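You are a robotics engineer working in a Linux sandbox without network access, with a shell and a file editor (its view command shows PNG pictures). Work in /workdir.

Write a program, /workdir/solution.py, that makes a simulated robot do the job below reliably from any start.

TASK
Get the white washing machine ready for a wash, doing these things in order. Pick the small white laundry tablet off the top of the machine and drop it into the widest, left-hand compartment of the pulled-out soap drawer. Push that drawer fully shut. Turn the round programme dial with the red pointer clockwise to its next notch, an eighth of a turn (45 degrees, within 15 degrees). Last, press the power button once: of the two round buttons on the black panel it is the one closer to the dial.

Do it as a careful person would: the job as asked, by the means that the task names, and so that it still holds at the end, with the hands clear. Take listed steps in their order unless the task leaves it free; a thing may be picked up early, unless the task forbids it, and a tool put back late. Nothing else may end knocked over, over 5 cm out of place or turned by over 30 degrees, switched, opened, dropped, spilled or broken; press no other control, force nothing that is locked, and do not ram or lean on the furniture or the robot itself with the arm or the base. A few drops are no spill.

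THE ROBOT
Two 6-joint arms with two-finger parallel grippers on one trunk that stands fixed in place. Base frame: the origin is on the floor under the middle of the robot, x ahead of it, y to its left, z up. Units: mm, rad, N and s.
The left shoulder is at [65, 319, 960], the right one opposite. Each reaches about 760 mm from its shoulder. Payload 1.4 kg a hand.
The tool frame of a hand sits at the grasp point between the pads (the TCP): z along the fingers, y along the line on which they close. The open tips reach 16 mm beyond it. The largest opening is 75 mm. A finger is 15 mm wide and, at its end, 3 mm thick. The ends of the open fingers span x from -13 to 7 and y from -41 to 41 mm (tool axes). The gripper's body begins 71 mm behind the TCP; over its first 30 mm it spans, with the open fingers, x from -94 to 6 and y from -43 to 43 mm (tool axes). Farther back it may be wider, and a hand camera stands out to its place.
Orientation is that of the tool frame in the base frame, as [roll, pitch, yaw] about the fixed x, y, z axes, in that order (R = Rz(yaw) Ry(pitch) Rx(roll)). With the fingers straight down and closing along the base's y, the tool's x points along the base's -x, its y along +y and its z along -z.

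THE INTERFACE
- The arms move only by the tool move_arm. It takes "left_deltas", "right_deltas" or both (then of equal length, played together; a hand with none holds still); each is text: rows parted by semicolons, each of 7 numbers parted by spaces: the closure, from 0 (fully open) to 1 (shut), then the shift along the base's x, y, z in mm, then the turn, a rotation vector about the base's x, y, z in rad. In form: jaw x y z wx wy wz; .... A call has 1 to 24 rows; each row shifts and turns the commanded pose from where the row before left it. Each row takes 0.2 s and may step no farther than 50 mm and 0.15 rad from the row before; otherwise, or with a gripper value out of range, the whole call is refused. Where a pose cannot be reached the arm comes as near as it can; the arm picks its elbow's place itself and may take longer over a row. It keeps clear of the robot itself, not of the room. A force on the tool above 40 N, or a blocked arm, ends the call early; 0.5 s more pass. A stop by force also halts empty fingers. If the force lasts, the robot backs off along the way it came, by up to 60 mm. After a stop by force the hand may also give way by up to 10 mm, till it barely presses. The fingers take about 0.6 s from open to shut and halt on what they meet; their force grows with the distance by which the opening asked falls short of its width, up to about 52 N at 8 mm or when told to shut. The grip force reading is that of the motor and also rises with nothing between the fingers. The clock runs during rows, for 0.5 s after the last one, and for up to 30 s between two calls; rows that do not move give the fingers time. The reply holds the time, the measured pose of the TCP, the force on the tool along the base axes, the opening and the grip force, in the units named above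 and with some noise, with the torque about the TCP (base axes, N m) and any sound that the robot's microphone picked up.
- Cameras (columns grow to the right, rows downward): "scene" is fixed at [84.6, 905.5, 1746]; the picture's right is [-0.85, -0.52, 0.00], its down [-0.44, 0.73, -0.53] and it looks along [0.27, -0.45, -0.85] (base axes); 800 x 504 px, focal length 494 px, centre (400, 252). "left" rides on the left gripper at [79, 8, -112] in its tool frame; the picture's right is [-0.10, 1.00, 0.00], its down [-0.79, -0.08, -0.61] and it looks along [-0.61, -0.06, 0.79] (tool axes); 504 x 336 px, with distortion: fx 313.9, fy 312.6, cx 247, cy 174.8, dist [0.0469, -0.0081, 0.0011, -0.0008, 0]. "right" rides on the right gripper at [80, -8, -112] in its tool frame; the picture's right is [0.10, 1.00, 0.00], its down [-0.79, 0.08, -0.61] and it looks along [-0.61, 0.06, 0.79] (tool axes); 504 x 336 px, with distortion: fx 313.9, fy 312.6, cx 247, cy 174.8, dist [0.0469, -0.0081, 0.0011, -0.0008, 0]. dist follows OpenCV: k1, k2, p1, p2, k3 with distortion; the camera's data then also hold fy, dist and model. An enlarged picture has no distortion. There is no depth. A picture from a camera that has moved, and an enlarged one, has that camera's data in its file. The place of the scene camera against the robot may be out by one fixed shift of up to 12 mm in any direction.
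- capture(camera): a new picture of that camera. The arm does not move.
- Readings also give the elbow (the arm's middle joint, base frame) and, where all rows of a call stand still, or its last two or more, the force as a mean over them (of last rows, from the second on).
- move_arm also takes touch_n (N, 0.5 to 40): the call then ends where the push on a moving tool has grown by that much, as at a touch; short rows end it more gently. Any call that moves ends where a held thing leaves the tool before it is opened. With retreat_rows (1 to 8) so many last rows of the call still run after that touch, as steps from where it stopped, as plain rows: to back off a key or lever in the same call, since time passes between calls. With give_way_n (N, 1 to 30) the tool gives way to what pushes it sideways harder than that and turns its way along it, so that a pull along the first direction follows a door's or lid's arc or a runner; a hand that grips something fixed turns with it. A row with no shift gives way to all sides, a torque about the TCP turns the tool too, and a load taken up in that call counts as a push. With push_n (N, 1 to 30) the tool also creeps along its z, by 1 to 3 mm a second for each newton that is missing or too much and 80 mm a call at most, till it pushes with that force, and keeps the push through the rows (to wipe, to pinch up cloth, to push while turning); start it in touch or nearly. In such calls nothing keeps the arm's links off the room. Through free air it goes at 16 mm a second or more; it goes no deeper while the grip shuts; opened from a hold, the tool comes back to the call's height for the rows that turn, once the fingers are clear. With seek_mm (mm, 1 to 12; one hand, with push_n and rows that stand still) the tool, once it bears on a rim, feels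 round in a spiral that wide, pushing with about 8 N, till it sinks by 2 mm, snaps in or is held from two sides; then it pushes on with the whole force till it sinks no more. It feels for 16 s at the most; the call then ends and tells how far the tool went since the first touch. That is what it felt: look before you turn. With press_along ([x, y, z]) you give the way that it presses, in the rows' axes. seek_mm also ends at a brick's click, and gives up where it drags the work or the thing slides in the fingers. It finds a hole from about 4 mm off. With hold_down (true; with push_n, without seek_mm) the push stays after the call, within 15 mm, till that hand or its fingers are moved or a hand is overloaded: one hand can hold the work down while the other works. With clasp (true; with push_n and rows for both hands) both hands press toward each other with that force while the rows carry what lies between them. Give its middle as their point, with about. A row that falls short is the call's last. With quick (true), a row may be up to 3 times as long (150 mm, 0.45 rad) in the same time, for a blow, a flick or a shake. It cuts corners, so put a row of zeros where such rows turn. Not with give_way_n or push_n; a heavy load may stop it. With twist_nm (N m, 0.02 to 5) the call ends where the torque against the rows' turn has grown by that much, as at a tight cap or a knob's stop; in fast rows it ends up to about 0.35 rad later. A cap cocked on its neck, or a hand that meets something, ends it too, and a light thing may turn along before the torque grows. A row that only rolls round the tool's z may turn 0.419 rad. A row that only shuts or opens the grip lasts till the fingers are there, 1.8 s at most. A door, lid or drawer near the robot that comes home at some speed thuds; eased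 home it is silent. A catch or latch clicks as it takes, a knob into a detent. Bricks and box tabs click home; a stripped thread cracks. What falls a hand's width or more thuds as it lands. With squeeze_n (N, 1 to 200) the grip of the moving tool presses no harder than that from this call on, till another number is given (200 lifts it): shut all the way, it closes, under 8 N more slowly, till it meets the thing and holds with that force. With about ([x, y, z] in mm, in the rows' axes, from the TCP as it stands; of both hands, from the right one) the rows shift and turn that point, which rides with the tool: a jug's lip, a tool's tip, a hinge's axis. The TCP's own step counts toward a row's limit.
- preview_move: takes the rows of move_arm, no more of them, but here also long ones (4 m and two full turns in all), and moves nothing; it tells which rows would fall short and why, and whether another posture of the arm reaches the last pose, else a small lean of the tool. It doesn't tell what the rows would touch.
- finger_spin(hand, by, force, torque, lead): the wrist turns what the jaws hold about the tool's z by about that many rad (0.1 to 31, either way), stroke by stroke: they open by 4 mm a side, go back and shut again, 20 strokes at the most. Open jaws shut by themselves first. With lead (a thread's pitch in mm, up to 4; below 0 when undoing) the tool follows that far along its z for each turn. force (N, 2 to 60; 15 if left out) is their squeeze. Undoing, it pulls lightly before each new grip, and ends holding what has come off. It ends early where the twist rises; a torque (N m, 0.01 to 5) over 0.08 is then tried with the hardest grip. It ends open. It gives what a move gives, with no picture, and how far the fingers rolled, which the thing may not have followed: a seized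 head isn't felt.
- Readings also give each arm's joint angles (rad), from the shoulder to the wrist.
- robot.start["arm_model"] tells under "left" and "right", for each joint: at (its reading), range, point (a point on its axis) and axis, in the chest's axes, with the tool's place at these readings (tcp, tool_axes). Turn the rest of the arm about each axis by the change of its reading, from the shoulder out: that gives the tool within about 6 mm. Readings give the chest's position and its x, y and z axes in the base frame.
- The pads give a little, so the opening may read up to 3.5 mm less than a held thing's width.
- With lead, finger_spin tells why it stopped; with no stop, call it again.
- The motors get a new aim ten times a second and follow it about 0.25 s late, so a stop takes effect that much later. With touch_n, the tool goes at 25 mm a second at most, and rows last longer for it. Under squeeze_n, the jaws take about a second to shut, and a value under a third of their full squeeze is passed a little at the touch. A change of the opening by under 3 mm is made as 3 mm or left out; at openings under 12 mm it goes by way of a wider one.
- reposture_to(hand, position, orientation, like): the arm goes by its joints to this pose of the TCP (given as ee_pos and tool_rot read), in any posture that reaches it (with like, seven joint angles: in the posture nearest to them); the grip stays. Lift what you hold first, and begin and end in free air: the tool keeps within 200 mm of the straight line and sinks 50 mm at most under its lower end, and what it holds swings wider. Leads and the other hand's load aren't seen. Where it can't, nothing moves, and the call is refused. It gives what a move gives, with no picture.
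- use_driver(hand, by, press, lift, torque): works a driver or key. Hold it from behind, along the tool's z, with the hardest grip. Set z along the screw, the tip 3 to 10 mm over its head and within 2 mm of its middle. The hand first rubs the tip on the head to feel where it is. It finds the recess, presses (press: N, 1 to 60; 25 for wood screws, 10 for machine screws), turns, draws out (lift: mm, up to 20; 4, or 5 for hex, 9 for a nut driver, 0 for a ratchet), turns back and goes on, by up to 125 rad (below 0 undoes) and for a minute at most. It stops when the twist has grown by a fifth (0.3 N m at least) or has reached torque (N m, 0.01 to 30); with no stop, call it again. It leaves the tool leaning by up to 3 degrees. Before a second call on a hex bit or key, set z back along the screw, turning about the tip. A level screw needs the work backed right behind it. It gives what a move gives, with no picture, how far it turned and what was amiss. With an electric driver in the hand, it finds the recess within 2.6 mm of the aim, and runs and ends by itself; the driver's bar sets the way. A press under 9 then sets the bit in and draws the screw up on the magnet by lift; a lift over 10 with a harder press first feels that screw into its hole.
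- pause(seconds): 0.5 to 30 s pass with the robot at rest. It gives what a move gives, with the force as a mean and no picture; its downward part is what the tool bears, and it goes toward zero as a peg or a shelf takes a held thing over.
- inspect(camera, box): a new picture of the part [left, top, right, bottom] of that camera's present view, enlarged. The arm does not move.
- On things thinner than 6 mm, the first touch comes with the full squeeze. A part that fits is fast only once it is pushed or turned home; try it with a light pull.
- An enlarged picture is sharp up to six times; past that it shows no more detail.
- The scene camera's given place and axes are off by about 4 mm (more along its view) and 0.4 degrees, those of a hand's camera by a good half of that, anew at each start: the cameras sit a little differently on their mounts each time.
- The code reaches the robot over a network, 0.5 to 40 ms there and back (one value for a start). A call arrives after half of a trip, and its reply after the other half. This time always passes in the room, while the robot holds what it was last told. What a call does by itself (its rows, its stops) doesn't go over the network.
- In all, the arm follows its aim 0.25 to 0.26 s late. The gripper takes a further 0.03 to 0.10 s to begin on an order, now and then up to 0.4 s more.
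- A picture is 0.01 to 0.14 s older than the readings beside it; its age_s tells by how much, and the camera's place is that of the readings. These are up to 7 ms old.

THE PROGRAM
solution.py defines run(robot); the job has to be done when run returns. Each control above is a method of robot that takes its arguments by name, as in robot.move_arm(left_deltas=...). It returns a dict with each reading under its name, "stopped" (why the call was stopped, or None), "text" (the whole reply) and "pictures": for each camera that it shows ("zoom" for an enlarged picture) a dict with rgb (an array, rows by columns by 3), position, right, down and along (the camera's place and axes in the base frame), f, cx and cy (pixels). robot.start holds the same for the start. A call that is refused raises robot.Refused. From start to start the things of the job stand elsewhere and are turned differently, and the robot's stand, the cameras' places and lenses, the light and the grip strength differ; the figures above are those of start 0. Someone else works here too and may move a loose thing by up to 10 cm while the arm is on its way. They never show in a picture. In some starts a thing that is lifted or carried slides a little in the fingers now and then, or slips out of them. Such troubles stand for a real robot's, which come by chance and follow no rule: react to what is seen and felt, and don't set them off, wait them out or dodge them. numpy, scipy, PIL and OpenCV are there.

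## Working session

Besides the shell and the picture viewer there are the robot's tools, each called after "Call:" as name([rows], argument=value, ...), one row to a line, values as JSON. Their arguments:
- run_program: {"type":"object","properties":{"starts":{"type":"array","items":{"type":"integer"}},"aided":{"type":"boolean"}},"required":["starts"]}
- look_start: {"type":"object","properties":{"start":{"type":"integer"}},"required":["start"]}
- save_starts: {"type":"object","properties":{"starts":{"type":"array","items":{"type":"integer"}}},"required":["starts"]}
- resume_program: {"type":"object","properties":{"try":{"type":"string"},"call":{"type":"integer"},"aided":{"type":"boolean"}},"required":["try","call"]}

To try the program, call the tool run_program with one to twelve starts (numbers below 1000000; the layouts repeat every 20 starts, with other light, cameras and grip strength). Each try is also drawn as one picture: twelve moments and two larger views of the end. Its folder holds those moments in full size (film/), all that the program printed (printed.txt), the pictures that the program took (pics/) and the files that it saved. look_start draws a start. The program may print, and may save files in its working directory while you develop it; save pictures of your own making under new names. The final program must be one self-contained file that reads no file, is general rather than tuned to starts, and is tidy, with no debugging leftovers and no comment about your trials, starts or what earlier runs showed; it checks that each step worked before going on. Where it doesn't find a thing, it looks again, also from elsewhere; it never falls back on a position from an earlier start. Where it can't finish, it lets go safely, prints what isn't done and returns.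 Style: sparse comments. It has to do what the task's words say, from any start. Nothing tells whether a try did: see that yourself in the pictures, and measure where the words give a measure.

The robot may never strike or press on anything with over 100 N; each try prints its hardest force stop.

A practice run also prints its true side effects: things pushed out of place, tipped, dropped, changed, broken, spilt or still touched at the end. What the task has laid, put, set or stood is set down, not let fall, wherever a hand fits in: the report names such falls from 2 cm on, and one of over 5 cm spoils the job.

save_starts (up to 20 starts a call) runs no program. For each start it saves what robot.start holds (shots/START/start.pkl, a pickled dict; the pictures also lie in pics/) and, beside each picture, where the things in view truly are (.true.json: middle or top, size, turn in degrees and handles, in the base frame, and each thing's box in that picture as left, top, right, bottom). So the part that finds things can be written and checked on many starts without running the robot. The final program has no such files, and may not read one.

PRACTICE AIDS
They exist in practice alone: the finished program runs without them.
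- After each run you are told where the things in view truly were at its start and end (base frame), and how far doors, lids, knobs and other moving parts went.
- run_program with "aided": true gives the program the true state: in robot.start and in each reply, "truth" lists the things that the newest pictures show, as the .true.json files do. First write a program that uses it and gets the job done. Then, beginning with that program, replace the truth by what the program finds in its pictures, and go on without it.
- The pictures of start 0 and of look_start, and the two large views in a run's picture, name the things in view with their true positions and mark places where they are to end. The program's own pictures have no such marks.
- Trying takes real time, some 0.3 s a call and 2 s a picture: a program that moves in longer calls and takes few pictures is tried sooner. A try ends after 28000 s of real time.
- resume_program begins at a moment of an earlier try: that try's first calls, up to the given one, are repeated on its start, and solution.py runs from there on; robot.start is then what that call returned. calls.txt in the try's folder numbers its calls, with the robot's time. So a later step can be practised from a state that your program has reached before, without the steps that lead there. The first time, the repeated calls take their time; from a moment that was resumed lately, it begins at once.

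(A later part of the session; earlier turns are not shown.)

```bash
cd /workdir/dev; wc -l *.py; cat mk.sh; cat kin.py motion.py
```

```text
   56 bundle.py
   31 bundle2.py
   37 common.py
   29 dbg.py
   10 exp1.py
  188 find.py
  453 job.py
  100 kin.py
   15 lib.py
    6 looks.py
   11 mont.py
  236 motion.py
    8 off.py
   44 probe1.py
   18 probe2.py
    9 probe3.py
   25 probe4.py
   19 probe5.py
   16 probelib.py
    5 show.py
   18 t1.py
   17 t2.py
    8 t3.py
   15 t4.py
    7 t5.py
   13 t6.py
   17 t7.py
   14 t8.py
   27 t9.py
   42 tri.py
  205 vision.py
 1699 total
cd /workdir/dev; cat kin.py dbg.py motion.py vision.py find.py job.py > ../solution.py; python -m py_compile ../solution.py
import contextlib
import copy
import time

import cv2
import numpy as np
from scipy import ndimage
from scipy.optimize import least_squares
from scipy.spatial.transform import Rotation

UP = np.array([0.0, 0.0, 1.0])


def turn(v):
    return Rotation.from_rotvec(np.asarray(v, float)).as_matrix()


def rotvec(R):
    return Rotation.from_matrix(R).as_rotvec()


def pose(R=None, p=(0, 0, 0)):
    T = np.eye(4)
    if R is not None:
        T[:3, :3] = R
    T[:3, 3] = p
    return T


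def inverse(T):
    return pose(T[:3, :3].T, -T[:3, :3].T @ T[:3, 3])


def apply(T, pts):
    return np.asarray(pts, float) @ T[:3, :3].T + T[:3, 3]


def shifted(T, d):
    return pose(T[:3, :3], T[:3, 3] + d)


def aim(yaw, tilt, roll=0.0):
    """Tool axes for fingers heading along yaw, tilted up from straight down, then rolled (degrees)."""
    down = np.diag([-1.0, 1.0, -1.0])
    y, t, r = np.radians([yaw, tilt, roll])
    return turn([0, 0, y]) @ turn([0, -t, 0]) @ down @ turn([0, 0, r])


class Kinematics:
    """Closed-form model of one arm; the angles are yaw, three pitches, the wrist's swing and its roll."""

    def __init__(self, model, chest):
        use = [0, 1, 3, 4, 5, 6]
        P = np.array(model["point"])[use] + chest
        A = np.array(model["axis"])[use]
        at = np.array(model["at"])[use]
        tool = np.array(model["tool_axes"]).T
        tcp = np.array(model["tcp"]) + chest
        wrist = P[5] + A[5] * ((P[4] - P[5]) @ A[5])
        self.base = np.array([P[0, 0], P[0, 1], P[1, 2]])
        self.r0 = np.linalg.norm(P[1] - self.base)
        self.upper, self.fore = np.linalg.norm(P[2] - P[1]), np.linalg.norm(P[3] - P[2])
        self.neck = np.linalg.norm(wrist - P[3])
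        self.hand = tool.T @ (tcp - wrist)
        self.bend = 0.0
        here = self.solve(pose(tool, tcp))[0]
        sign = np.sign([A[0, 2], 1, 1, 1, A[4] @ np.cross(A[3], wrist - P[3]) * -1, A[5] @ tool[:, 2]])
        self.sign, self.zero = sign, here - sign * at
        ends = np.array(model["range"])[use] * sign[:, None] + self.zero[:, None]
        self.low, self.high = ends.min(1), ends.max(1)

    def solve(self, T):
        """Angles for a tool pose, and the mm of reach left over."""
        R = T[:3, :3]
        w = T[:3, 3] - R @ self.hand - self.base
        yaw = np.arctan2(w[1], w[0])
        c, s = np.cos(yaw), np.sin(yaw)
        L = np.array([[c, s, 0], [-s, c, 0], [0, 0, 1]]) @ R
        swing = np.arcsin(np.clip(L[1, 2], -1, 1))
        pitch = np.arctan2(L[0, 2], L[2, 2])
        pitch += 2 * np.pi * (pitch < -np.pi / 2)
        roll = np.arctan2(L[1, 0], L[1, 1])
        r = np.hypot(w[0], w[1]) - self.r0 - self.neck * np.sin(pitch)
        h = w[2] - self.neck * np.cos(pitch)
        d = np.hypot(r, h)
        elbow = np.arccos(np.clip((d * d - self.upper ** 2 - self.fore ** 2) / (2 * self.upper * self.fore), -1, 1))
        shoulder = np.arctan2(r, h) - np.arctan2(self.fore * np.sin(elbow), self.upper + self.fore * np.cos(elbow))
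        return np.array([yaw, shoulder, elbow, pitch - shoulder - elbow, swing, roll]), self.upper + self.fore - d

    def chain(self, q):
        """The tool pose and the places of shoulder, elbow and the two wrist joints."""
        out = np.array([np.cos(q[0]), np.sin(q[0]), 0.0])
        pts = [self.base + self.r0 * out]
        for length, a in zip((self.upper, self.fore, self.neck), np.cumsum(q[1:4])):
            pts.append(pts[-1] + length * (np.sin(a) * out + np.cos(a) * UP))
        R = turn([0, 0, q[0]]) @ turn([0, q[1:4].sum(), 0]) @ turn([-q[4], 0, 0]) @ turn([0, 0, q[5]])
        return pose(R, pts[-1] + R @ self.hand), np.array(pts)

    def slack(self, q):
        return np.minimum(q - self.low, self.high - q).min()


# Machine frame: origin on the floor under the dial's foot, x into the machine, y to the left, z up.
TOP = 850.0
DIAL = np.array([-22.0, 0.0, 776.0])
BUTTON = np.array([-4.2, -155.0, 760.0])
LAMP = np.array([-2.0, -175.5, 760.0])
DRAWER_OUT = 190.0
TABLET = (36.0, 26.0, 16.0)
BODY = ((-2, -305, 0), (502, 295, TOP))
FIXED = [BODY,
         ((5, -270, TOP), (345, -10, 868)), ((50, -10, TOP), (290, 35, 868)), ((95, 35, TOP), (250, 68, 868)),  # board
         ((300, -300, TOP), (500, 200, 920)),
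         ((-24, -28, 748), (0, 28, 804)),  # dial
         ((-105, -280, 150), (0, 250, 680)),  # door
         ((-190, -1500, 0), (600, -435, 830)),  # furniture to the right and left
         ((-50, -1500, 0), (600, -500, 1500)),
         ((-1300, 375, 0), (-470, 1200, 2000)),
         ((-545, 315, 700), (-480, 380, 1500))]
STAND = [((-60, -420, 830), (180, 420, 885)), ((-70, -70, 0), (70, 70, 830)), ((-35, -35, 885), (35, 35, 1900))]


def drawer_boxes(out):
    """Walls, floor, front plate and lip of the drawer when it stands out by so many mm."""
    boxes = [((25, 94, 738), (200, 183.5, 814)), ((25, 265, 738), (200, 268.5, 814)), ((25, 94, 735), (200, 268, 741)),
             ((-2, 78, 730), (25, 290, 822)), ((-28, 125, 750), (0, 246, 767))]
    return [(np.subtract(lo, (out, 0, 0)), np.subtract(hi, (out, 0, 0))) for lo, hi in boxes]


def box_distance(pts, boxes):
    lo, hi = np.array(boxes, float).transpose(1, 0, 2)
    d = np.maximum(lo - pts[:, None], pts[:, None] - hi)
    return (np.linalg.norm(np.maximum(d, 0), axis=2) + np.minimum(d.max(2), 0)).min(1)


def hand_balls(opening, side):
    """Balls (x, y, z, radius; tool frame) that cover the hand. The first eight are the fingers' ends."""
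    w, cam = opening / 2, 8 if side == "left" else -8
    balls = [(x, s * (w + y), z, r) for x, y, z, r in ((4, 2, 13, 3), (-6, 2, 13, 3), (2, 4, -5, 4), (-14, 4, -5, 4))
             for s in (-1, 1)]
    balls += [(x, s * (w + y), z, r) for s in (-1, 1) for x, y, z, r in
              ((0, 8, -28, 7), (-30, 10, -25, 10), (-3, 12, -55, 10), (-45, 22, -58, 14), (-84, 12, -58, 12))]
    balls += [(x, y, -85, 18) for x in (-12, -45, -78) for y in (-36, 0, 36)]
    balls += [(-44, 0, -125, 34), (25, cam, -122, 8), (55, cam, -122, 8), (85, cam, -120, 17)]
    return np.array(balls, float)


class Room:
    """How far an arm keeps from the machine, its neighbours, the stand and the other arm."""

    def __init__(self, machine):
        self.machine, self.out, self.arms = machine, DRAWER_OUT, []

    def gap(self, arm, q, opening, tips=True):
        balls = arm.balls(q, opening)[0 if tips else 8:]
        pts, radii = balls[:, :3], balls[:, 3]
        near = np.minimum(box_distance(apply(inverse(self.machine), pts), FIXED + drawer_boxes(self.out)),
                          box_distance(pts, STAND) - 28)
        for other in self.arms:
            keep = other.parked if other is not arm else other.foot
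            near = np.minimum(near, (np.linalg.norm(pts[:, None] - keep[:, :3], axis=2) - keep[:, 3]).min(1))
        return (near - radii).min()

    def path(self, arm, start, goal, opening, margin):
        """Joint angles from start to goal that keep the margin, or what the two ends allow; None if there is no way."""
        ends = [min(0.75 * g, g - 2) for g in (self.gap(arm, q, opening) for q in (start, goal))]
        weight = np.array([500, 500, 400, 250, 200, 120])

        def free(a, b):
            n = int(np.linalg.norm((b - a) * weight) / 15) + 2
            for t in sorted(np.arange(1, n) / n, key=lambda t: abs(t - 0.5)):
                q = a + t * (b - a)
                need = min(margin, *(g + 0.08 * np.linalg.norm((q - e) * weight) for g, e in zip(ends, (start, goal))))
                if self.gap(arm, q, opening) < need:
                    return False
            return True

        if free(start, goal):
            return [start, goal]
        rng = np.random.default_rng(0)
        trees = [[start]], [[goal]]
        for i in range(600):
            near = arm.kin.chain(start + np.clip(rng.uniform(-0.3, 1.3), 0, 1) * (goal - start))[0]
            aside = self.machine[:3, :3] @ rng.normal((-25, 0, 50), 25 + i / 5)
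            via = arm.kin.solve(shifted(near, aside))[0] + rng.normal(0, i / 1200, 6)
            if arm.kin.slack(via) < 0.1 or via[2] < 0.2 or self.gap(arm, via, opening) < margin:
                continue
            links = []
            for tree in trees:
                nearest = min(tree, key=lambda way: np.linalg.norm((way[-1] - via) * weight))
                links.append(next((way for way in (tree[0], nearest) if free(way[-1], via)), None))
            if all(links):
                return links[0] + [via] + links[1][::-1]
            for tree, way in zip(trees, links):
                if way:
                    tree.append(way + [via])
        return None


class Arm:
    """One arm. Its poses are those of the real fingers in the machine's frame; the hand camera tells how they
    differ from the readings."""

    def __init__(self, robot, side, room):
        self.robot, self.side, self.room = robot, side, room
        self.kin = Kinematics(robot.start["arm_model"][side], np.array(robot.start["chest position"]))
        self.foot = np.array([[*self.kin.base, 45.0]])
        self.offset, self.twist, self.jaw = np.zeros(3), np.eye(3), 0.0
        self.sag, self.band, self.sense = np.zeros(6), np.radians([0.25, 0.7, 0.3, 0.3, 0.3, 0.3]), np.zeros(6)
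        self.take(robot.start)
        self.aimed, self.clicked = self.read, False
        room.arms.append(self)

    def take(self, reply):
        self.reply = reply
        rot = Rotation.from_euler("xyz", reply[self.side + "_tool_rot"]).as_matrix()
        self.read = pose(rot, reply[self.side + "_ee_pos"])
        self.q = self.kin.solve(self.read)[0]
        self.width = reply[self.side + "_width"]
        self.force = self.room.machine[:3, :3].T @ reply.get(self.side + "_mean force", reply[self.side + "_contact_force"])
        self.parked = self.balls(self.q, self.width)

    def real(self, T):
        return pose(T[:3, :3] @ self.twist, T[:3, 3] + self.offset)

    @property
    def tool(self):
        return inverse(self.room.machine) @ self.real(self.read)

    def correct(self, tool):
        """Take it that the hand really stands at this pose."""
        T = self.room.machine @ tool
        self.offset, self.twist = T[:3, 3] - self.read[:3, 3], self.read[:3, :3].T @ T[:3, :3]

    def joints(self, tool):
        T = self.room.machine @ tool
        return self.kin.solve(pose(T[:3, :3] @ self.twist.T, T[:3, 3] - self.offset))

    def balls(self, q, opening):
        T, (_, elbow, neck, wrist) = self.kin.chain(q)
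        balls = hand_balls(opening, self.side)
        balls[:, :3] = apply(self.real(T), balls[:, :3])
        links = [[*(elbow + t * (neck - elbow)), 42] for t in (0, 0.25, 0.5, 0.75, 1)] + [[*wrist, 42]]
        return np.vstack([balls, links])

    def play(self, poses, rest=0, **options):
        """Send the commanded pose through these poses; returns why it was stopped, if it was."""
        rows = []
        for T in list(poses) + [poses[-1] if poses else self.aimed] * rest:
            n = int(spread(self.aimed, T, 45.0)) + 1
            step = np.r_[T[:3, 3] - self.aimed[:3, 3], rotvec(T[:3, :3] @ self.aimed[:3, :3].T)] / n
            rows += [" ".join(f"{v:.5f}" for v in [self.jaw, *step])] * n
            self.aimed = T
        for i in range(0, len(rows), 24):
            self.take(self.robot.move_arm(**{self.side + "_deltas": "; ".join(rows[i:i + 24])}, **options))
            note('move', self, options) #dbg
            self.clicked |= "click" in str(self.reply.get("heard"))
            if self.reply["stopped"]:
                self.aimed = self.read
                return self.reply["stopped"]
        return None

    def grip(self, opening, **options):
        self.jaw = float(np.clip(1 - opening / 75, 0, 1))
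        self.play([], 7, **options)

    def steer(self, way, learn=True, **options):
        """Go through these joint angles, leading each joint by what its friction holds back."""
        last, poses = self.q, []
        for q in way:
            self.sense = np.clip((q - last) / np.radians(0.2), -1, 1)
            aimed = np.clip(q + self.sag + self.band * self.sense, self.kin.low + 0.005, self.kin.high - 0.005)
            aimed[2] = max(aimed[2], 0.04)
            poses.append(self.kin.chain(aimed)[0])
            last = q
        stopped = self.play(poses, **options)
        if learn and not stopped:
            miss = way[-1] - self.q
            self.sag = np.clip(self.sag + 0.45 * miss, -0.06, 0.06)
            self.band = np.clip(self.band + 0.25 * miss * self.sense, 0, 0.03)
        return stopped

    def miss(self, T):
        return np.linalg.norm(self.tool[:3, 3] - T[:3, 3])

    def settle(self, T, within=2.0, tries=10):
        for _ in range(tries):
            if spread(self.tool, T, within, 0.03) < 1 or self.steer([self.joints(T)[0]]):
                break
        return self.miss(T) < 2 * within

    def glide(self, T, step=15.0, within=2.0):
        """Straight to a pose, in short steps."""
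        start = self.tool
        n = int(spread(start, T, step, 0.09)) + 1
        for i in range(n):
            if self.steer([self.joints(between(start, T, (i + 1) / n))[0]]):
                return False
        return self.settle(T, within)

    def press(self, T, depth, step=2.0, limit=33.0):
        """Aim ever deeper into the machine from a pose, until a click or the force limit; returns whether it clicked."""
        self.clicked = False
        for x in np.arange(step, depth, step):
            stopped = self.steer([self.joints(shifted(T, (x, 0, 0)))[0]], learn=False)
            if stopped or self.clicked or np.linalg.norm(self.force) > limit:
                break
        print('  press', x, self.clicked, stopped, self.tool[:3, 3] - T[:3, 3], self.force) #dbg
        return self.clicked

    def back_off(self, by):
        T = shifted(self.tool, by)
        self.steer([self.joints(between(self.tool, T, t))[0] for t in (0.4, 0.7, 1)], learn=False)
        self.settle(T, 5)

    def travel(self, T, within=4.0):
        """To a pose by a way that keeps clear of things."""
        ways = (self.room.path(self, self.q, self.joints(T)[0], 75 * (1 - self.jaw), margin) for margin in (28, 14))
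        way = next(filter(None, ways), None)
        if way is None:
            return False
        steps = []
        for a, b in zip(way, way[1:]):
            fine = [self.kin.chain(a + t * (b - a))[0] for t in np.linspace(0, 1, 11)]
            n = int(10 * max(spread(A, B, 25.0, 0.1) for A, B in zip(fine, fine[1:]))) + 1
            steps += [a + (b - a) * (i + 1) / n for i in range(n)]
        return not self.steer(steps) and self.settle(T, within)


def spread(A, B, step, angle=0.13):
    """How many steps lie between two poses."""
    return max(np.linalg.norm(B[:3, 3] - A[:3, 3]) / step, np.linalg.norm(rotvec(B[:3, :3] @ A[:3, :3].T)) / angle)


def between(A, B, t):
    return pose(turn(t * rotvec(B[:3, :3] @ A[:3, :3].T)) @ A[:3, :3], A[:3, 3] + t * (B[:3, 3] - A[:3, 3]))
```

```bash
cd /workdir/dev; cat job.py dbg.py
```

```text
WIDE, NEAR = (10, 10, 8, 3.5, 3.5, 3.5), (4, 4, 3, 1.2, 1.2, 1.2)
LANE = 224.0  # y of the wide compartment's middle
TIP = (-4, 0, 16)
TABLET_AREA = (0, 30), (300, 295)


class Trouble(Exception):
    pass


def need(ok, what):
    if not ok:
        raise Trouble(what)


def at(R, place, point=(0, 0, 0)):
    """The pose with axes R that puts a point of the tool at a place."""
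    return pose(R, np.asarray(place, float) - R @ point)


def degrees_between(A, B):
    return np.degrees(np.linalg.norm(rotvec(A[:3, :3] @ B[:3, :3].T)))


# Each of these yields choices: a cost and the poses that the hand would go through.

def stations(focus, back, tilt):
    """The hand stands back from a point that it is to see between its fingers."""
    for yaw in range(-60, 61, 10):
        way = turn([0, 0, np.radians(yaw)])
        for t in range(0, 96, 5):
            R = aim(yaw, t)
            for d in ((x, 0, z) for x in (0, -30, 30) for z in (0, 30)):
                yield abs(yaw) + abs(t - tilt) + 0.5 * np.linalg.norm(d), [pose(R, focus + way @ np.add(back, d))]


def grasps(tablet, like=None):
    heading = np.degrees(np.arctan2(tablet[1, 0], tablet[0, 0]))
    for yaw in range(-100, 101, 4):
        skew = abs((yaw - heading + 90) % 180 - 90)
        for tilt in range(10, 70, 3):
            R = aim(yaw, tilt)
            T = at(R, tablet[:3, 3], (-3, 0, 8))
            T[2, 3] = TOP + 2.5 - (R @ (5, 0, 16))[2]
            cost = 0.7 * min(skew, 100 - skew) + 0.4 * abs(tilt - 30) + 0.15 * abs(yaw)
            cost += 0 if like is None else 0.7 * degrees_between(like, T)
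            yield cost, [shifted(T, 32 * UP - 20 * R[:, 2] * (1, 1, 0)), T]


def drops():
    for yaw in range(-40, 41, 5):
        for tilt in range(0, 61, 5):
            R = aim(yaw, tilt)
            for x in (-55, -75, -95):
                for z in range(772, 835, 8):
                    cost = 0.7 * abs(yaw) + 0.4 * abs(tilt - 25) + 0.7 * (z - 772) + 0.15 * abs(x + 55)
                    yield cost, [pose(R, (x, LANE, 880)), pose(R, (x, LANE, z))]


def gates(here):
    """At the front edge of the top, in line with the wide compartment."""
    for yaw in range(-60, 61, 5):
        for tilt in range(10, 71, 5):
            for x in (25, 10, -5):
                T = pose(aim(yaw, tilt), (x, LANE, here[2, 3]))
                yield degrees_between(here, T) + 0.3 * abs(yaw) + 0.5 * (25 - x), [T]


def pushes(depths, like=None):
    """Against the drawer's front, above its lip; like is the pose a step before."""
    lanes = (185, 220, 255) if like is None else [apply(like, TIP)[1]]
    for yaw in range(-70, 71, 5):
        for tilt in range(0, 86, 5):
            R = aim(yaw, tilt)
            if like is None or np.trace(R.T @ like[:3, :3]) > 2.96:
                for y in lanes:
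                    yield 0.5 * abs(yaw) + 0.4 * abs(tilt - 75) + 0.1 * (y - 185), [at(R, (x, y, 795), TIP) for x in depths]


def holds(by):
    for tilt in range(55, 101, 5):
        for yaw in range(-20, 21, 10):
            for first in range(-90, 91, 15):
                Rs = [turn([np.radians(first + d), 0, 0]) @ aim(yaw, tilt) for d in (0, by)]
                poses = [at(R, DIAL + (11, 0, 0), (-1, 0, 11)) for R in Rs]
                yield abs(tilt - 85) + 2 * abs(yaw) + 0.2 * abs(first + by / 3), [shifted(poses[0], (-40, 0, 0))] + poses


def presses():
    for tilt in range(50, 101, 5):
        for yaw in range(-40, 41, 5):
            T = at(aim(yaw, tilt), BUTTON, (-1 - 5 * np.clip((90 - tilt) / 12, -1, 1), 0, 16))
            yield abs(tilt - 80) + abs(yaw), [shifted(T, (-30, 0, 0)), T]


class Job:
    def __init__(self, robot):
        self.robot, self.room, self.arm = robot, None, None

    def find_machine(self):
        machine, share = find_machine(self.robot.start["pictures"]["scene"])
        for _ in range(3):
            if share < 0.6:
                machine, share = find_machine(self.robot.capture(camera="scene")["pictures"]["scene"])
        print('machine', round(share, 2), angles(machine)[:4]) #dbg
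        need(share > 0.55, "the washing machine is not in sight")
        self.room = Room(machine)
        for side in ("left", "right"):
            Arm(self.robot, side, self.room)

    def best(self, arm, choices, opening, margin, tips):
        """The cheapest choice whose poses the arm reaches, with costs added for cramped ones."""
        rated = []
        for cost, poses in choices:
            qs = []
            for T in poses[::-1]:
                q, left = arm.joints(T)
                slack = arm.kin.slack(q)
                if left < 4 or slack < 0.05:
                    break
                qs.append(q)
                cost += (max(20 - left, 0) + 100 * max(0.2 - slack, 0)) / len(poses)
            else:
                rated.append((cost, poses, qs))
        best = np.inf, None
        for cost, poses, qs in sorted(rated, key=lambda r: r[0]):
            if cost > best[0]:
                break
            gap = min(self.room.gap(arm, q, opening, tips) for q in qs)
            if gap > margin / 4:
                best = min(best, (cost + 40 * max(1 - gap / margin, 0), poses), key=lambda b: b[0])
        return best

    def plan(self, choices, opening, margin, tips=False):
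        cost, poses = self.best(self.arm, choices, opening, margin, tips)
        need(poses, "it is out of reach")
        print(' plan', round(cost), angles(poses[-1])) if opening else 0 #dbg
        return poses

    def use(self, choices, opening, margin):
        """Take the arm that does this best, and park the other."""
        choices, arms = list(choices), self.room.arms
        costs = [self.best(arm, choices, opening, margin, False)[0] + 20 * (arm is not self.arm) for arm in arms]
        need(min(costs) < np.inf, "it is out of reach")
        arm = arms[int(np.argmin(costs))]
        print(' use', arm.side, np.round(costs)) #dbg
        if arm is not self.arm:
            self.park()
        self.arm = arm

    def park(self):
        arm = self.arm
        if arm is not None:
            folded = [np.array([yaw, -0.1, 1.6, 1.4, 0, 0]) for yaw in np.arange(-1.2, 1.3, 0.2)]
            q = max(folded, key=lambda q: min(self.room.gap(arm, q, 75), 70) + 10 * q[0] * np.sign(arm.kin.base[1]))
            self.go(inverse(self.room.machine) @ arm.real(arm.kin.chain(q)[0]), 10)

    def go(self, T, within=4.0):
        need(self.arm.travel(T, within), "the way is blocked")

    def hand_view(self):
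        arm = self.arm
        width, height = self.robot.start["pictures"][arm.side]["rgb"].shape[1::-1]
        picture = self.robot.inspect(camera=arm.side, box=[0, 0, width, height])["pictures"]["zoom"]
        view = View(picture, arm.read @ inverse(arm.tool))
        view.hide_fingers(arm.tool, arm.width)
        return view

    def look(self, sigma=NEAR, drawer=True):
        """Correct the hand's pose by the machine's edges; returns the view and whether they were found."""
        arm, view, out = self.arm, self.hand_view(), self.room.out
        matcher, tool, eye = Matcher(view), arm.tool, view.camera
        model = np.vstack([machine_edges(), drawer_edges(out)]) if drawer else machine_edges()
        for sigma in [sigma] + [NEAR] * (sigma is not NEAR):
            edges = in_sight(model, view, out, 4 * sigma[0])
            if len(edges) < 20:
                share = count = 0
                break
            x, share, count = matcher.fit(edges, tool[:3, 3], sigma, tries=4 if sigma is NEAR else 16)
            back = inverse(moved(x, tool[:3, 3]))
            tool, view.camera = back @ tool, back @ view.camera
        found = share > 0.6 and count > 35
        print('  look', len(SHOTS), round(share, 2), round(count), 'by', tool[:3, 3] - arm.tool[:3, 3], np.degrees(rotvec(tool[:3, :3] @ arm.tool[:3, :3].T)), 'at', angles(tool), '' if found else 'NOT FOUND') #dbg
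        shot('look', view, edges, tool=tool, before=arm.tool, out=out) #dbg
        if found:
            arm.correct(tool)
        else:
            view.camera = eye
        return view, found

    def views(self, focus, back, tilt, drawer=True):
        """Views of a point and then of its surroundings, each with the hand's pose corrected."""
        for aside in ((0, 0, 0), (-15, -45, 10), (-15, 35, 20), (-35, -100, 25)):
            self.arm.jaw = 0.0
            poses = self.best(self.arm, stations(np.add(focus, aside), back, tilt), 75, 35, True)[1]
            if poses and self.arm.travel(poses[0]):
                view, found = self.look(WIDE, drawer)
                if found:
                    yield view

    def observe(self, what, measure, *station, **options):
        """The first answer that a measure gives in the views from a station."""
        for view in self.views(*station, **options):
            value = measure(view)
            if value is not None:
                return value
        raise Trouble(what + " cannot be seen")

    def spot_tablet(self):
        """The tablet on the top, from the fixed camera."""
        lo, hi = (-60, 30, TOP), (300, 310, TOP)
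        whole = View(self.robot.start["pictures"]["scene"], self.room.machine)
        uv = whole.project(np.array(np.meshgrid(*zip(lo, hi))).reshape(3, -1).T)
        box = np.clip([uv.min(0) - 12, uv.max(0) + 12], 0, whole.size).astype(int).ravel().tolist()
        view = View(self.robot.inspect(camera="scene", box=box)["pictures"]["zoom"], self.room.machine)
        edges = in_sight(np.vstack([machine_edges(), drawer_edges(self.room.out)]), view, self.room.out)
        pivot = np.add(lo, hi) / 2
        x, share, _ = Matcher(view).fit(edges, pivot, (4, 4, 6, 0.2, 0.2, 0.5), slop=2.0)
        if share > 0.5:
            view.camera = inverse(moved(x, pivot)) @ view.camera
        return search_tablet(view, *TABLET_AREA, least=0.55)

    def track_tablet(self, view, guess):
        """The tablet near where it was, else anywhere on the top that the view shows."""
        if guess is not None:
            tablet, share = fit_tablet(view, guess)
            print('  track', share and round(share, 2), angles(tablet)[:4]) #dbg
            shot('track', view, tablet_edges(tablet, view.camera[:3, 3]), tablet=tablet) #dbg
            if share is None or share > 0.62:
                return tablet if share else None
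        return search_tablet(view, *TABLET_AREA)

    def survey(self, guess):
        x, y = (60, LANE) if guess is None else guess[:2, 3]
        for view in self.views((x, y, TOP), (-80 - x, 0, 55), 30):
            tablet = self.track_tablet(view, guess)
            if tablet is not None:
                return tablet
        return None

    def tablet_inside(self):
        views = self.views((-80, LANE, 741), (-80, 0, 150), 10)
        return any(search_tablet(view, (-160, 192), (-15, 257), 741) is not None for view in views)

    def holds_tablet(self):
        return self.arm.jaw == 1 and 19 < self.arm.width < 48

    def pick(self, tablet):
        """Close in on the tablet, looking on the way, and lift it; returns whether it is held."""
        arm, opening = self.arm, 68
        above, grasp = self.plan(grasps(tablet), opening, 12)
        for _ in range(7):
            lower = np.linalg.norm((arm.tool - grasp)[:2, 3]) < 32 and degrees_between(arm.tool, grasp) < 10
            if lower:
                arm.jaw = 1 - opening / 75
                arm.glide(grasp, 10)
            else:
                if arm.tool[2, 3] < above[2, 3] - 10:
                    arm.back_off(32 * UP)
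                self.go(above)
            tablet = self.track_tablet(self.look()[0], tablet)
            if tablet is None:
                break
            arm.correct(shifted(arm.tool, (TOP - tablet[2, 3]) * UP))
            tablet[2, 3] = TOP
            above, grasp = self.plan(grasps(tablet, grasp), opening, 12)
            off = grasp[:3, 3] - arm.tool[:3, 3]
            if lower and np.linalg.norm(off) < 12:
                arm.settle(shifted(arm.tool, off), 2.5)
                arm.grip(0, squeeze_n=18)
                print(' width', arm.width) #dbg
                shot('held', self.hand_view()) #dbg
                if self.holds_tablet():
                    arm.glide(shifted(arm.tool, 17 * UP), 9, 3)
                    return self.holds_tablet()
                break
        return False

    def deliver(self):
        """Carry the tablet low over the top and down into the wide compartment; returns whether it was let go there."""
        arm, here = self.arm, self.arm.tool
        over, low = self.plan(drops(), arm.width + 8, 8, True)
        gate = self.plan(gates(here), arm.width, 8)[0]
        for T in gate, over:
            arm.glide(T, 15, 4)
            if not self.holds_tablet():
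                return False
        self.look()
        arm.glide(over, 15, 3)
        arm.glide(low, 15, 3)
        held = self.holds_tablet()
        need(not held or arm.miss(low) < 20, "the tablet does not go into the compartment")
        print(' release', arm.width, angles(arm.tool)) #dbg
        arm.grip(arm.width + 10)
        arm.glide(over, 20, 6)
        return held

    def let_go(self):
        """Open the fingers, with a held tablet set down first, and draw them clear."""
        arm = self.arm
        x, _, z = arm.tool[:3, 3]
        if x > 5 and z > TOP and self.holds_tablet():
            arm.glide(shifted(arm.tool, (TOP + 17 - z) * UP), 8, 3)
        in_drawer = self.room.out > -x and z < TOP
        arm.grip(min(arm.width + 12, 75))
        if z < TOP + 45:
            arm.back_off((TOP + 50 - z) * UP if z > TOP or in_drawer else (-40, 0, 0))

    def load_tablet(self):
        tablet = self.spot_tablet()
        for _ in range(6):
            self.use(stations((60, LANE, TOP), (-140, 0, 55), 30) if tablet is None else grasps(tablet), 68, 12)
            tablet = self.survey(tablet)
            if tablet is None:
                if self.tablet_inside():
                    return
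                self.park()
                tablet = self.spot_tablet()
            elif self.pick(tablet) and self.deliver():
                if self.tablet_inside():
                    return
                print('NOT SEEN INSIDE') #dbg
                self.arm.grip(0)
                need(self.arm.width < 8, "the tablet sticks to the fingers")
                tablet = self.survey(None)
                if tablet is None:
                    return
            else:
                print('RETRY tablet', self.arm.width, angles(self.arm.tool)) #dbg
                self.let_go()
                tablet = None
        raise Trouble("the tablet could not be found or held")

    def push_drawer(self):
        """Push the drawer's front with shut fingers, easing it home; returns whether its catch clicked."""
        arm, room = self.arm, self.room
        arm.jaw = 1.0
        T = self.plan(pushes((-room.out - 28, -room.out - 2)), 0, 15)[0]
        self.go(T)
        print(' push from', angles(T)) #dbg
        friction, arm.clicked, stopped = (arm.sag, arm.band), False, None
        for x in np.linspace(-room.out - 28, -12, int(room.out / 15) + 3)[1:]:
            room.out = min(room.out, -x - 2)
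            T = self.plan(pushes([x], T), 0, 15)[0]
            stopped = arm.steer([arm.joints(T)[0]])
            if stopped:
                break
        print(' push to', angles(T), arm.tool[:3, 3] - T[:3, 3], arm.force, stopped) #dbg
        clicked = arm.clicked or not stopped and arm.press(T, 70, 2.5, 36)
        room.out = max(-apply(arm.tool, TIP)[0] - 2, 0)
        arm.sag, arm.band = friction
        arm.back_off((-35, 0, 0))
        return clicked

    def shut_drawer(self):
        room = self.room
        for attempt in range(4):
            clicked = self.push_drawer()
            most = room.out + 25
            gap = self.observe("the drawer", lambda view: drawer_gap(view, most), (-room.out, 110, 820), (-75, 0, 60), 30, drawer=False)
            print(' drawer', clicked, room.out, gap) #dbg
            room.out = max(gap, 0)
            if gap < (6 if clicked else 2.5 if attempt else -9):
                room.out = 0
                return
        raise Trouble("it does not shut")

    def twist_dial(self, by):
        arm = self.arm
        before, hold, _ = self.plan(holds(by), 75, 10)
        self.go(before)
        self.look()
        arm.glide(hold, 10)
        self.look()
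        arm.settle(hold)
        arm.grip(0, squeeze_n=30)
        print(' dial width', arm.width, angles(arm.tool)) #dbg
        if 42 < arm.width < 60:
            start, ahead = arm.tool, 0.0
            for _ in range(20):
                left = by - np.degrees(rotvec(arm.tool[:3, :3] @ start[:3, :3].T))[0]
                if left * np.sign(by) < 1 or abs(ahead) > abs(by) + 20:
                    break
                ahead += np.clip(left, -8, 8)
                if arm.steer([arm.joints(moved(np.array([0, 0, 0, ahead, 0, 0]), DIAL) @ start)[0]], learn=False):
                    break
            print(' turned', left, ahead, arm.force, arm.reply[arm.side + '_wrist_torque']) #dbg
        arm.grip(75)
        arm.back_off((-40, 0, 0))

    def turn_dial(self):
        self.use(holds(45), 75, 10)
        goal = None
        for attempt in range(5):
            angle = self.observe("the dial's pointer", pointer_angle, (0, -20, 776), (-120, 0, 35), 65)
            goal = 45 * round(angle / 45) + 45 if goal is None else goal
            by = (goal - angle + 180) % 360 - 180
            if abs(by) < 10:
                return
            need(attempt < 4, "it does not go to the next notch")
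            self.twist_dial(by if attempt else 45)

    def poke_button(self):
        """One press with shut fingers; returns whether it clicked."""
        arm = self.arm
        before, touch = self.plan(presses(), 75, 10)
        self.go(before)
        self.look()
        arm.glide(shifted(touch, (-16, 0, 0)), 10)
        self.look()
        arm.grip(0, squeeze_n=18)
        near = shifted(touch, (-6, 0, 0))
        arm.clicked = False
        if arm.glide(near, 6, 1.5) and not arm.clicked:
            arm.press(near, 50, 2.0, 36)
        shot('pressed', self.hand_view()) #dbg
        arm.back_off((-30, 0, 0))
        return arm.clicked

    def press_power(self):
        self.use(presses(), 75, 10)
        first, clicked = None, False
        for attempt in range(5):
            on = self.observe("the power lamp", power_on, (0, -125, 776), (-130, 0, 35), 65)
            first = on if first is None else first
            if on != first:
                return
            need(not clicked, "the button clicked, but the lamp did not change")
            need(attempt < 4, "the button does not go in")
            clicked = self.poke_button()


def run(robot):
    job = Job(robot)
    steps = [("find the machine", job.find_machine), ("put the tablet into the drawer", job.load_tablet),
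             ("shut the drawer", job.shut_drawer), ("turn the dial", job.turn_dial),
             ("press the power button", job.press_power), ("draw the hand back", job.park)]
    for i, (_, step) in enumerate(steps):
        try:
            print('==', _) #dbg
            step()
        except (Trouble, robot.Refused) as trouble:
            print(f"Not done ({trouble}):", ", ".join(name for name, _ in steps[i:]))
            if job.arm is not None:
                with contextlib.suppress(Trouble, robot.Refused):
                    job.let_go()
                    job.park()
            return
        finally: #dbg
            dump() #dbg
    print("Done: tablet in the drawer, drawer shut, dial turned one notch, power button pressed.")

import pickle, os
np.set_printoptions(precision=1, suppress=True, linewidth=200)
LOG=[]; SHOTS=[]
def note(tag, arm, extra=None):
    r=arm.reply; s=arm.side
    LOG.append(dict(tag=tag, side=s, read=arm.read, aimed=arm.aimed, q=arm.q, tool=arm.tool, force=r[s+'_contact_force'], torque=r[s+'_wrist_torque'], width=arm.width, time=r['time'], stopped=r.get('stopped'), extra=extra, sag=arm.sag, band=arm.band))
    known=('time','left','right','chest','stops so far')
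    odd=[l for l in r.get('text','').split('\n') if l and not l.startswith(known)]
    if odd or r.get('stopped'): print('   call',len(LOG),'says',odd,r.get('stopped'))
def shot(tag, view, edges=None, **more):
    n=len(SHOTS); SHOTS.append(dict(tag=tag, view=dict(view.__dict__), edges=edges, **more))
    im=cv2.resize((255*(view.rgb/255.)**.8).astype(np.uint8),None,fx=1.5,fy=1.5)
    if edges is not None:
        for u in view.project(edges[:,:3]):
            if abs(u).max()<3000: cv2.circle(im,(int((u[0]+.5)*1.5),int((u[1]+.5)*1.5)),1,(0,255,0),-1)
    if view.size[0]<600: im=np.ascontiguousarray(im[::-1,::-1])
    cv2.putText(im,f'{n} {tag}',(5,25),0,.9,(255,255,0),2)
    cv2.imwrite(f'look{n:02d}.jpg',im[...,::-1])
def dump():
    pickle.dump(dict(log=LOG,shots=SHOTS),open('log.pkl','wb'))
def angles(T):
    z=T[:3,2]; y=T[:3,1]
    return np.r_[T[:3,3], np.degrees([np.arctan2(-y[0],y[1]), np.arccos(np.clip(-z[2],-1,1)), np.arcsin(y[2])])]
_print=print
def print(*a):
    with open('trace.txt','a') as f: _print(*a,file=f)
    s=' '.join(map(str,a))
    if any(k in s for k in ('NOT','RETRY','Not done','Done')): _print(s[:150])
```

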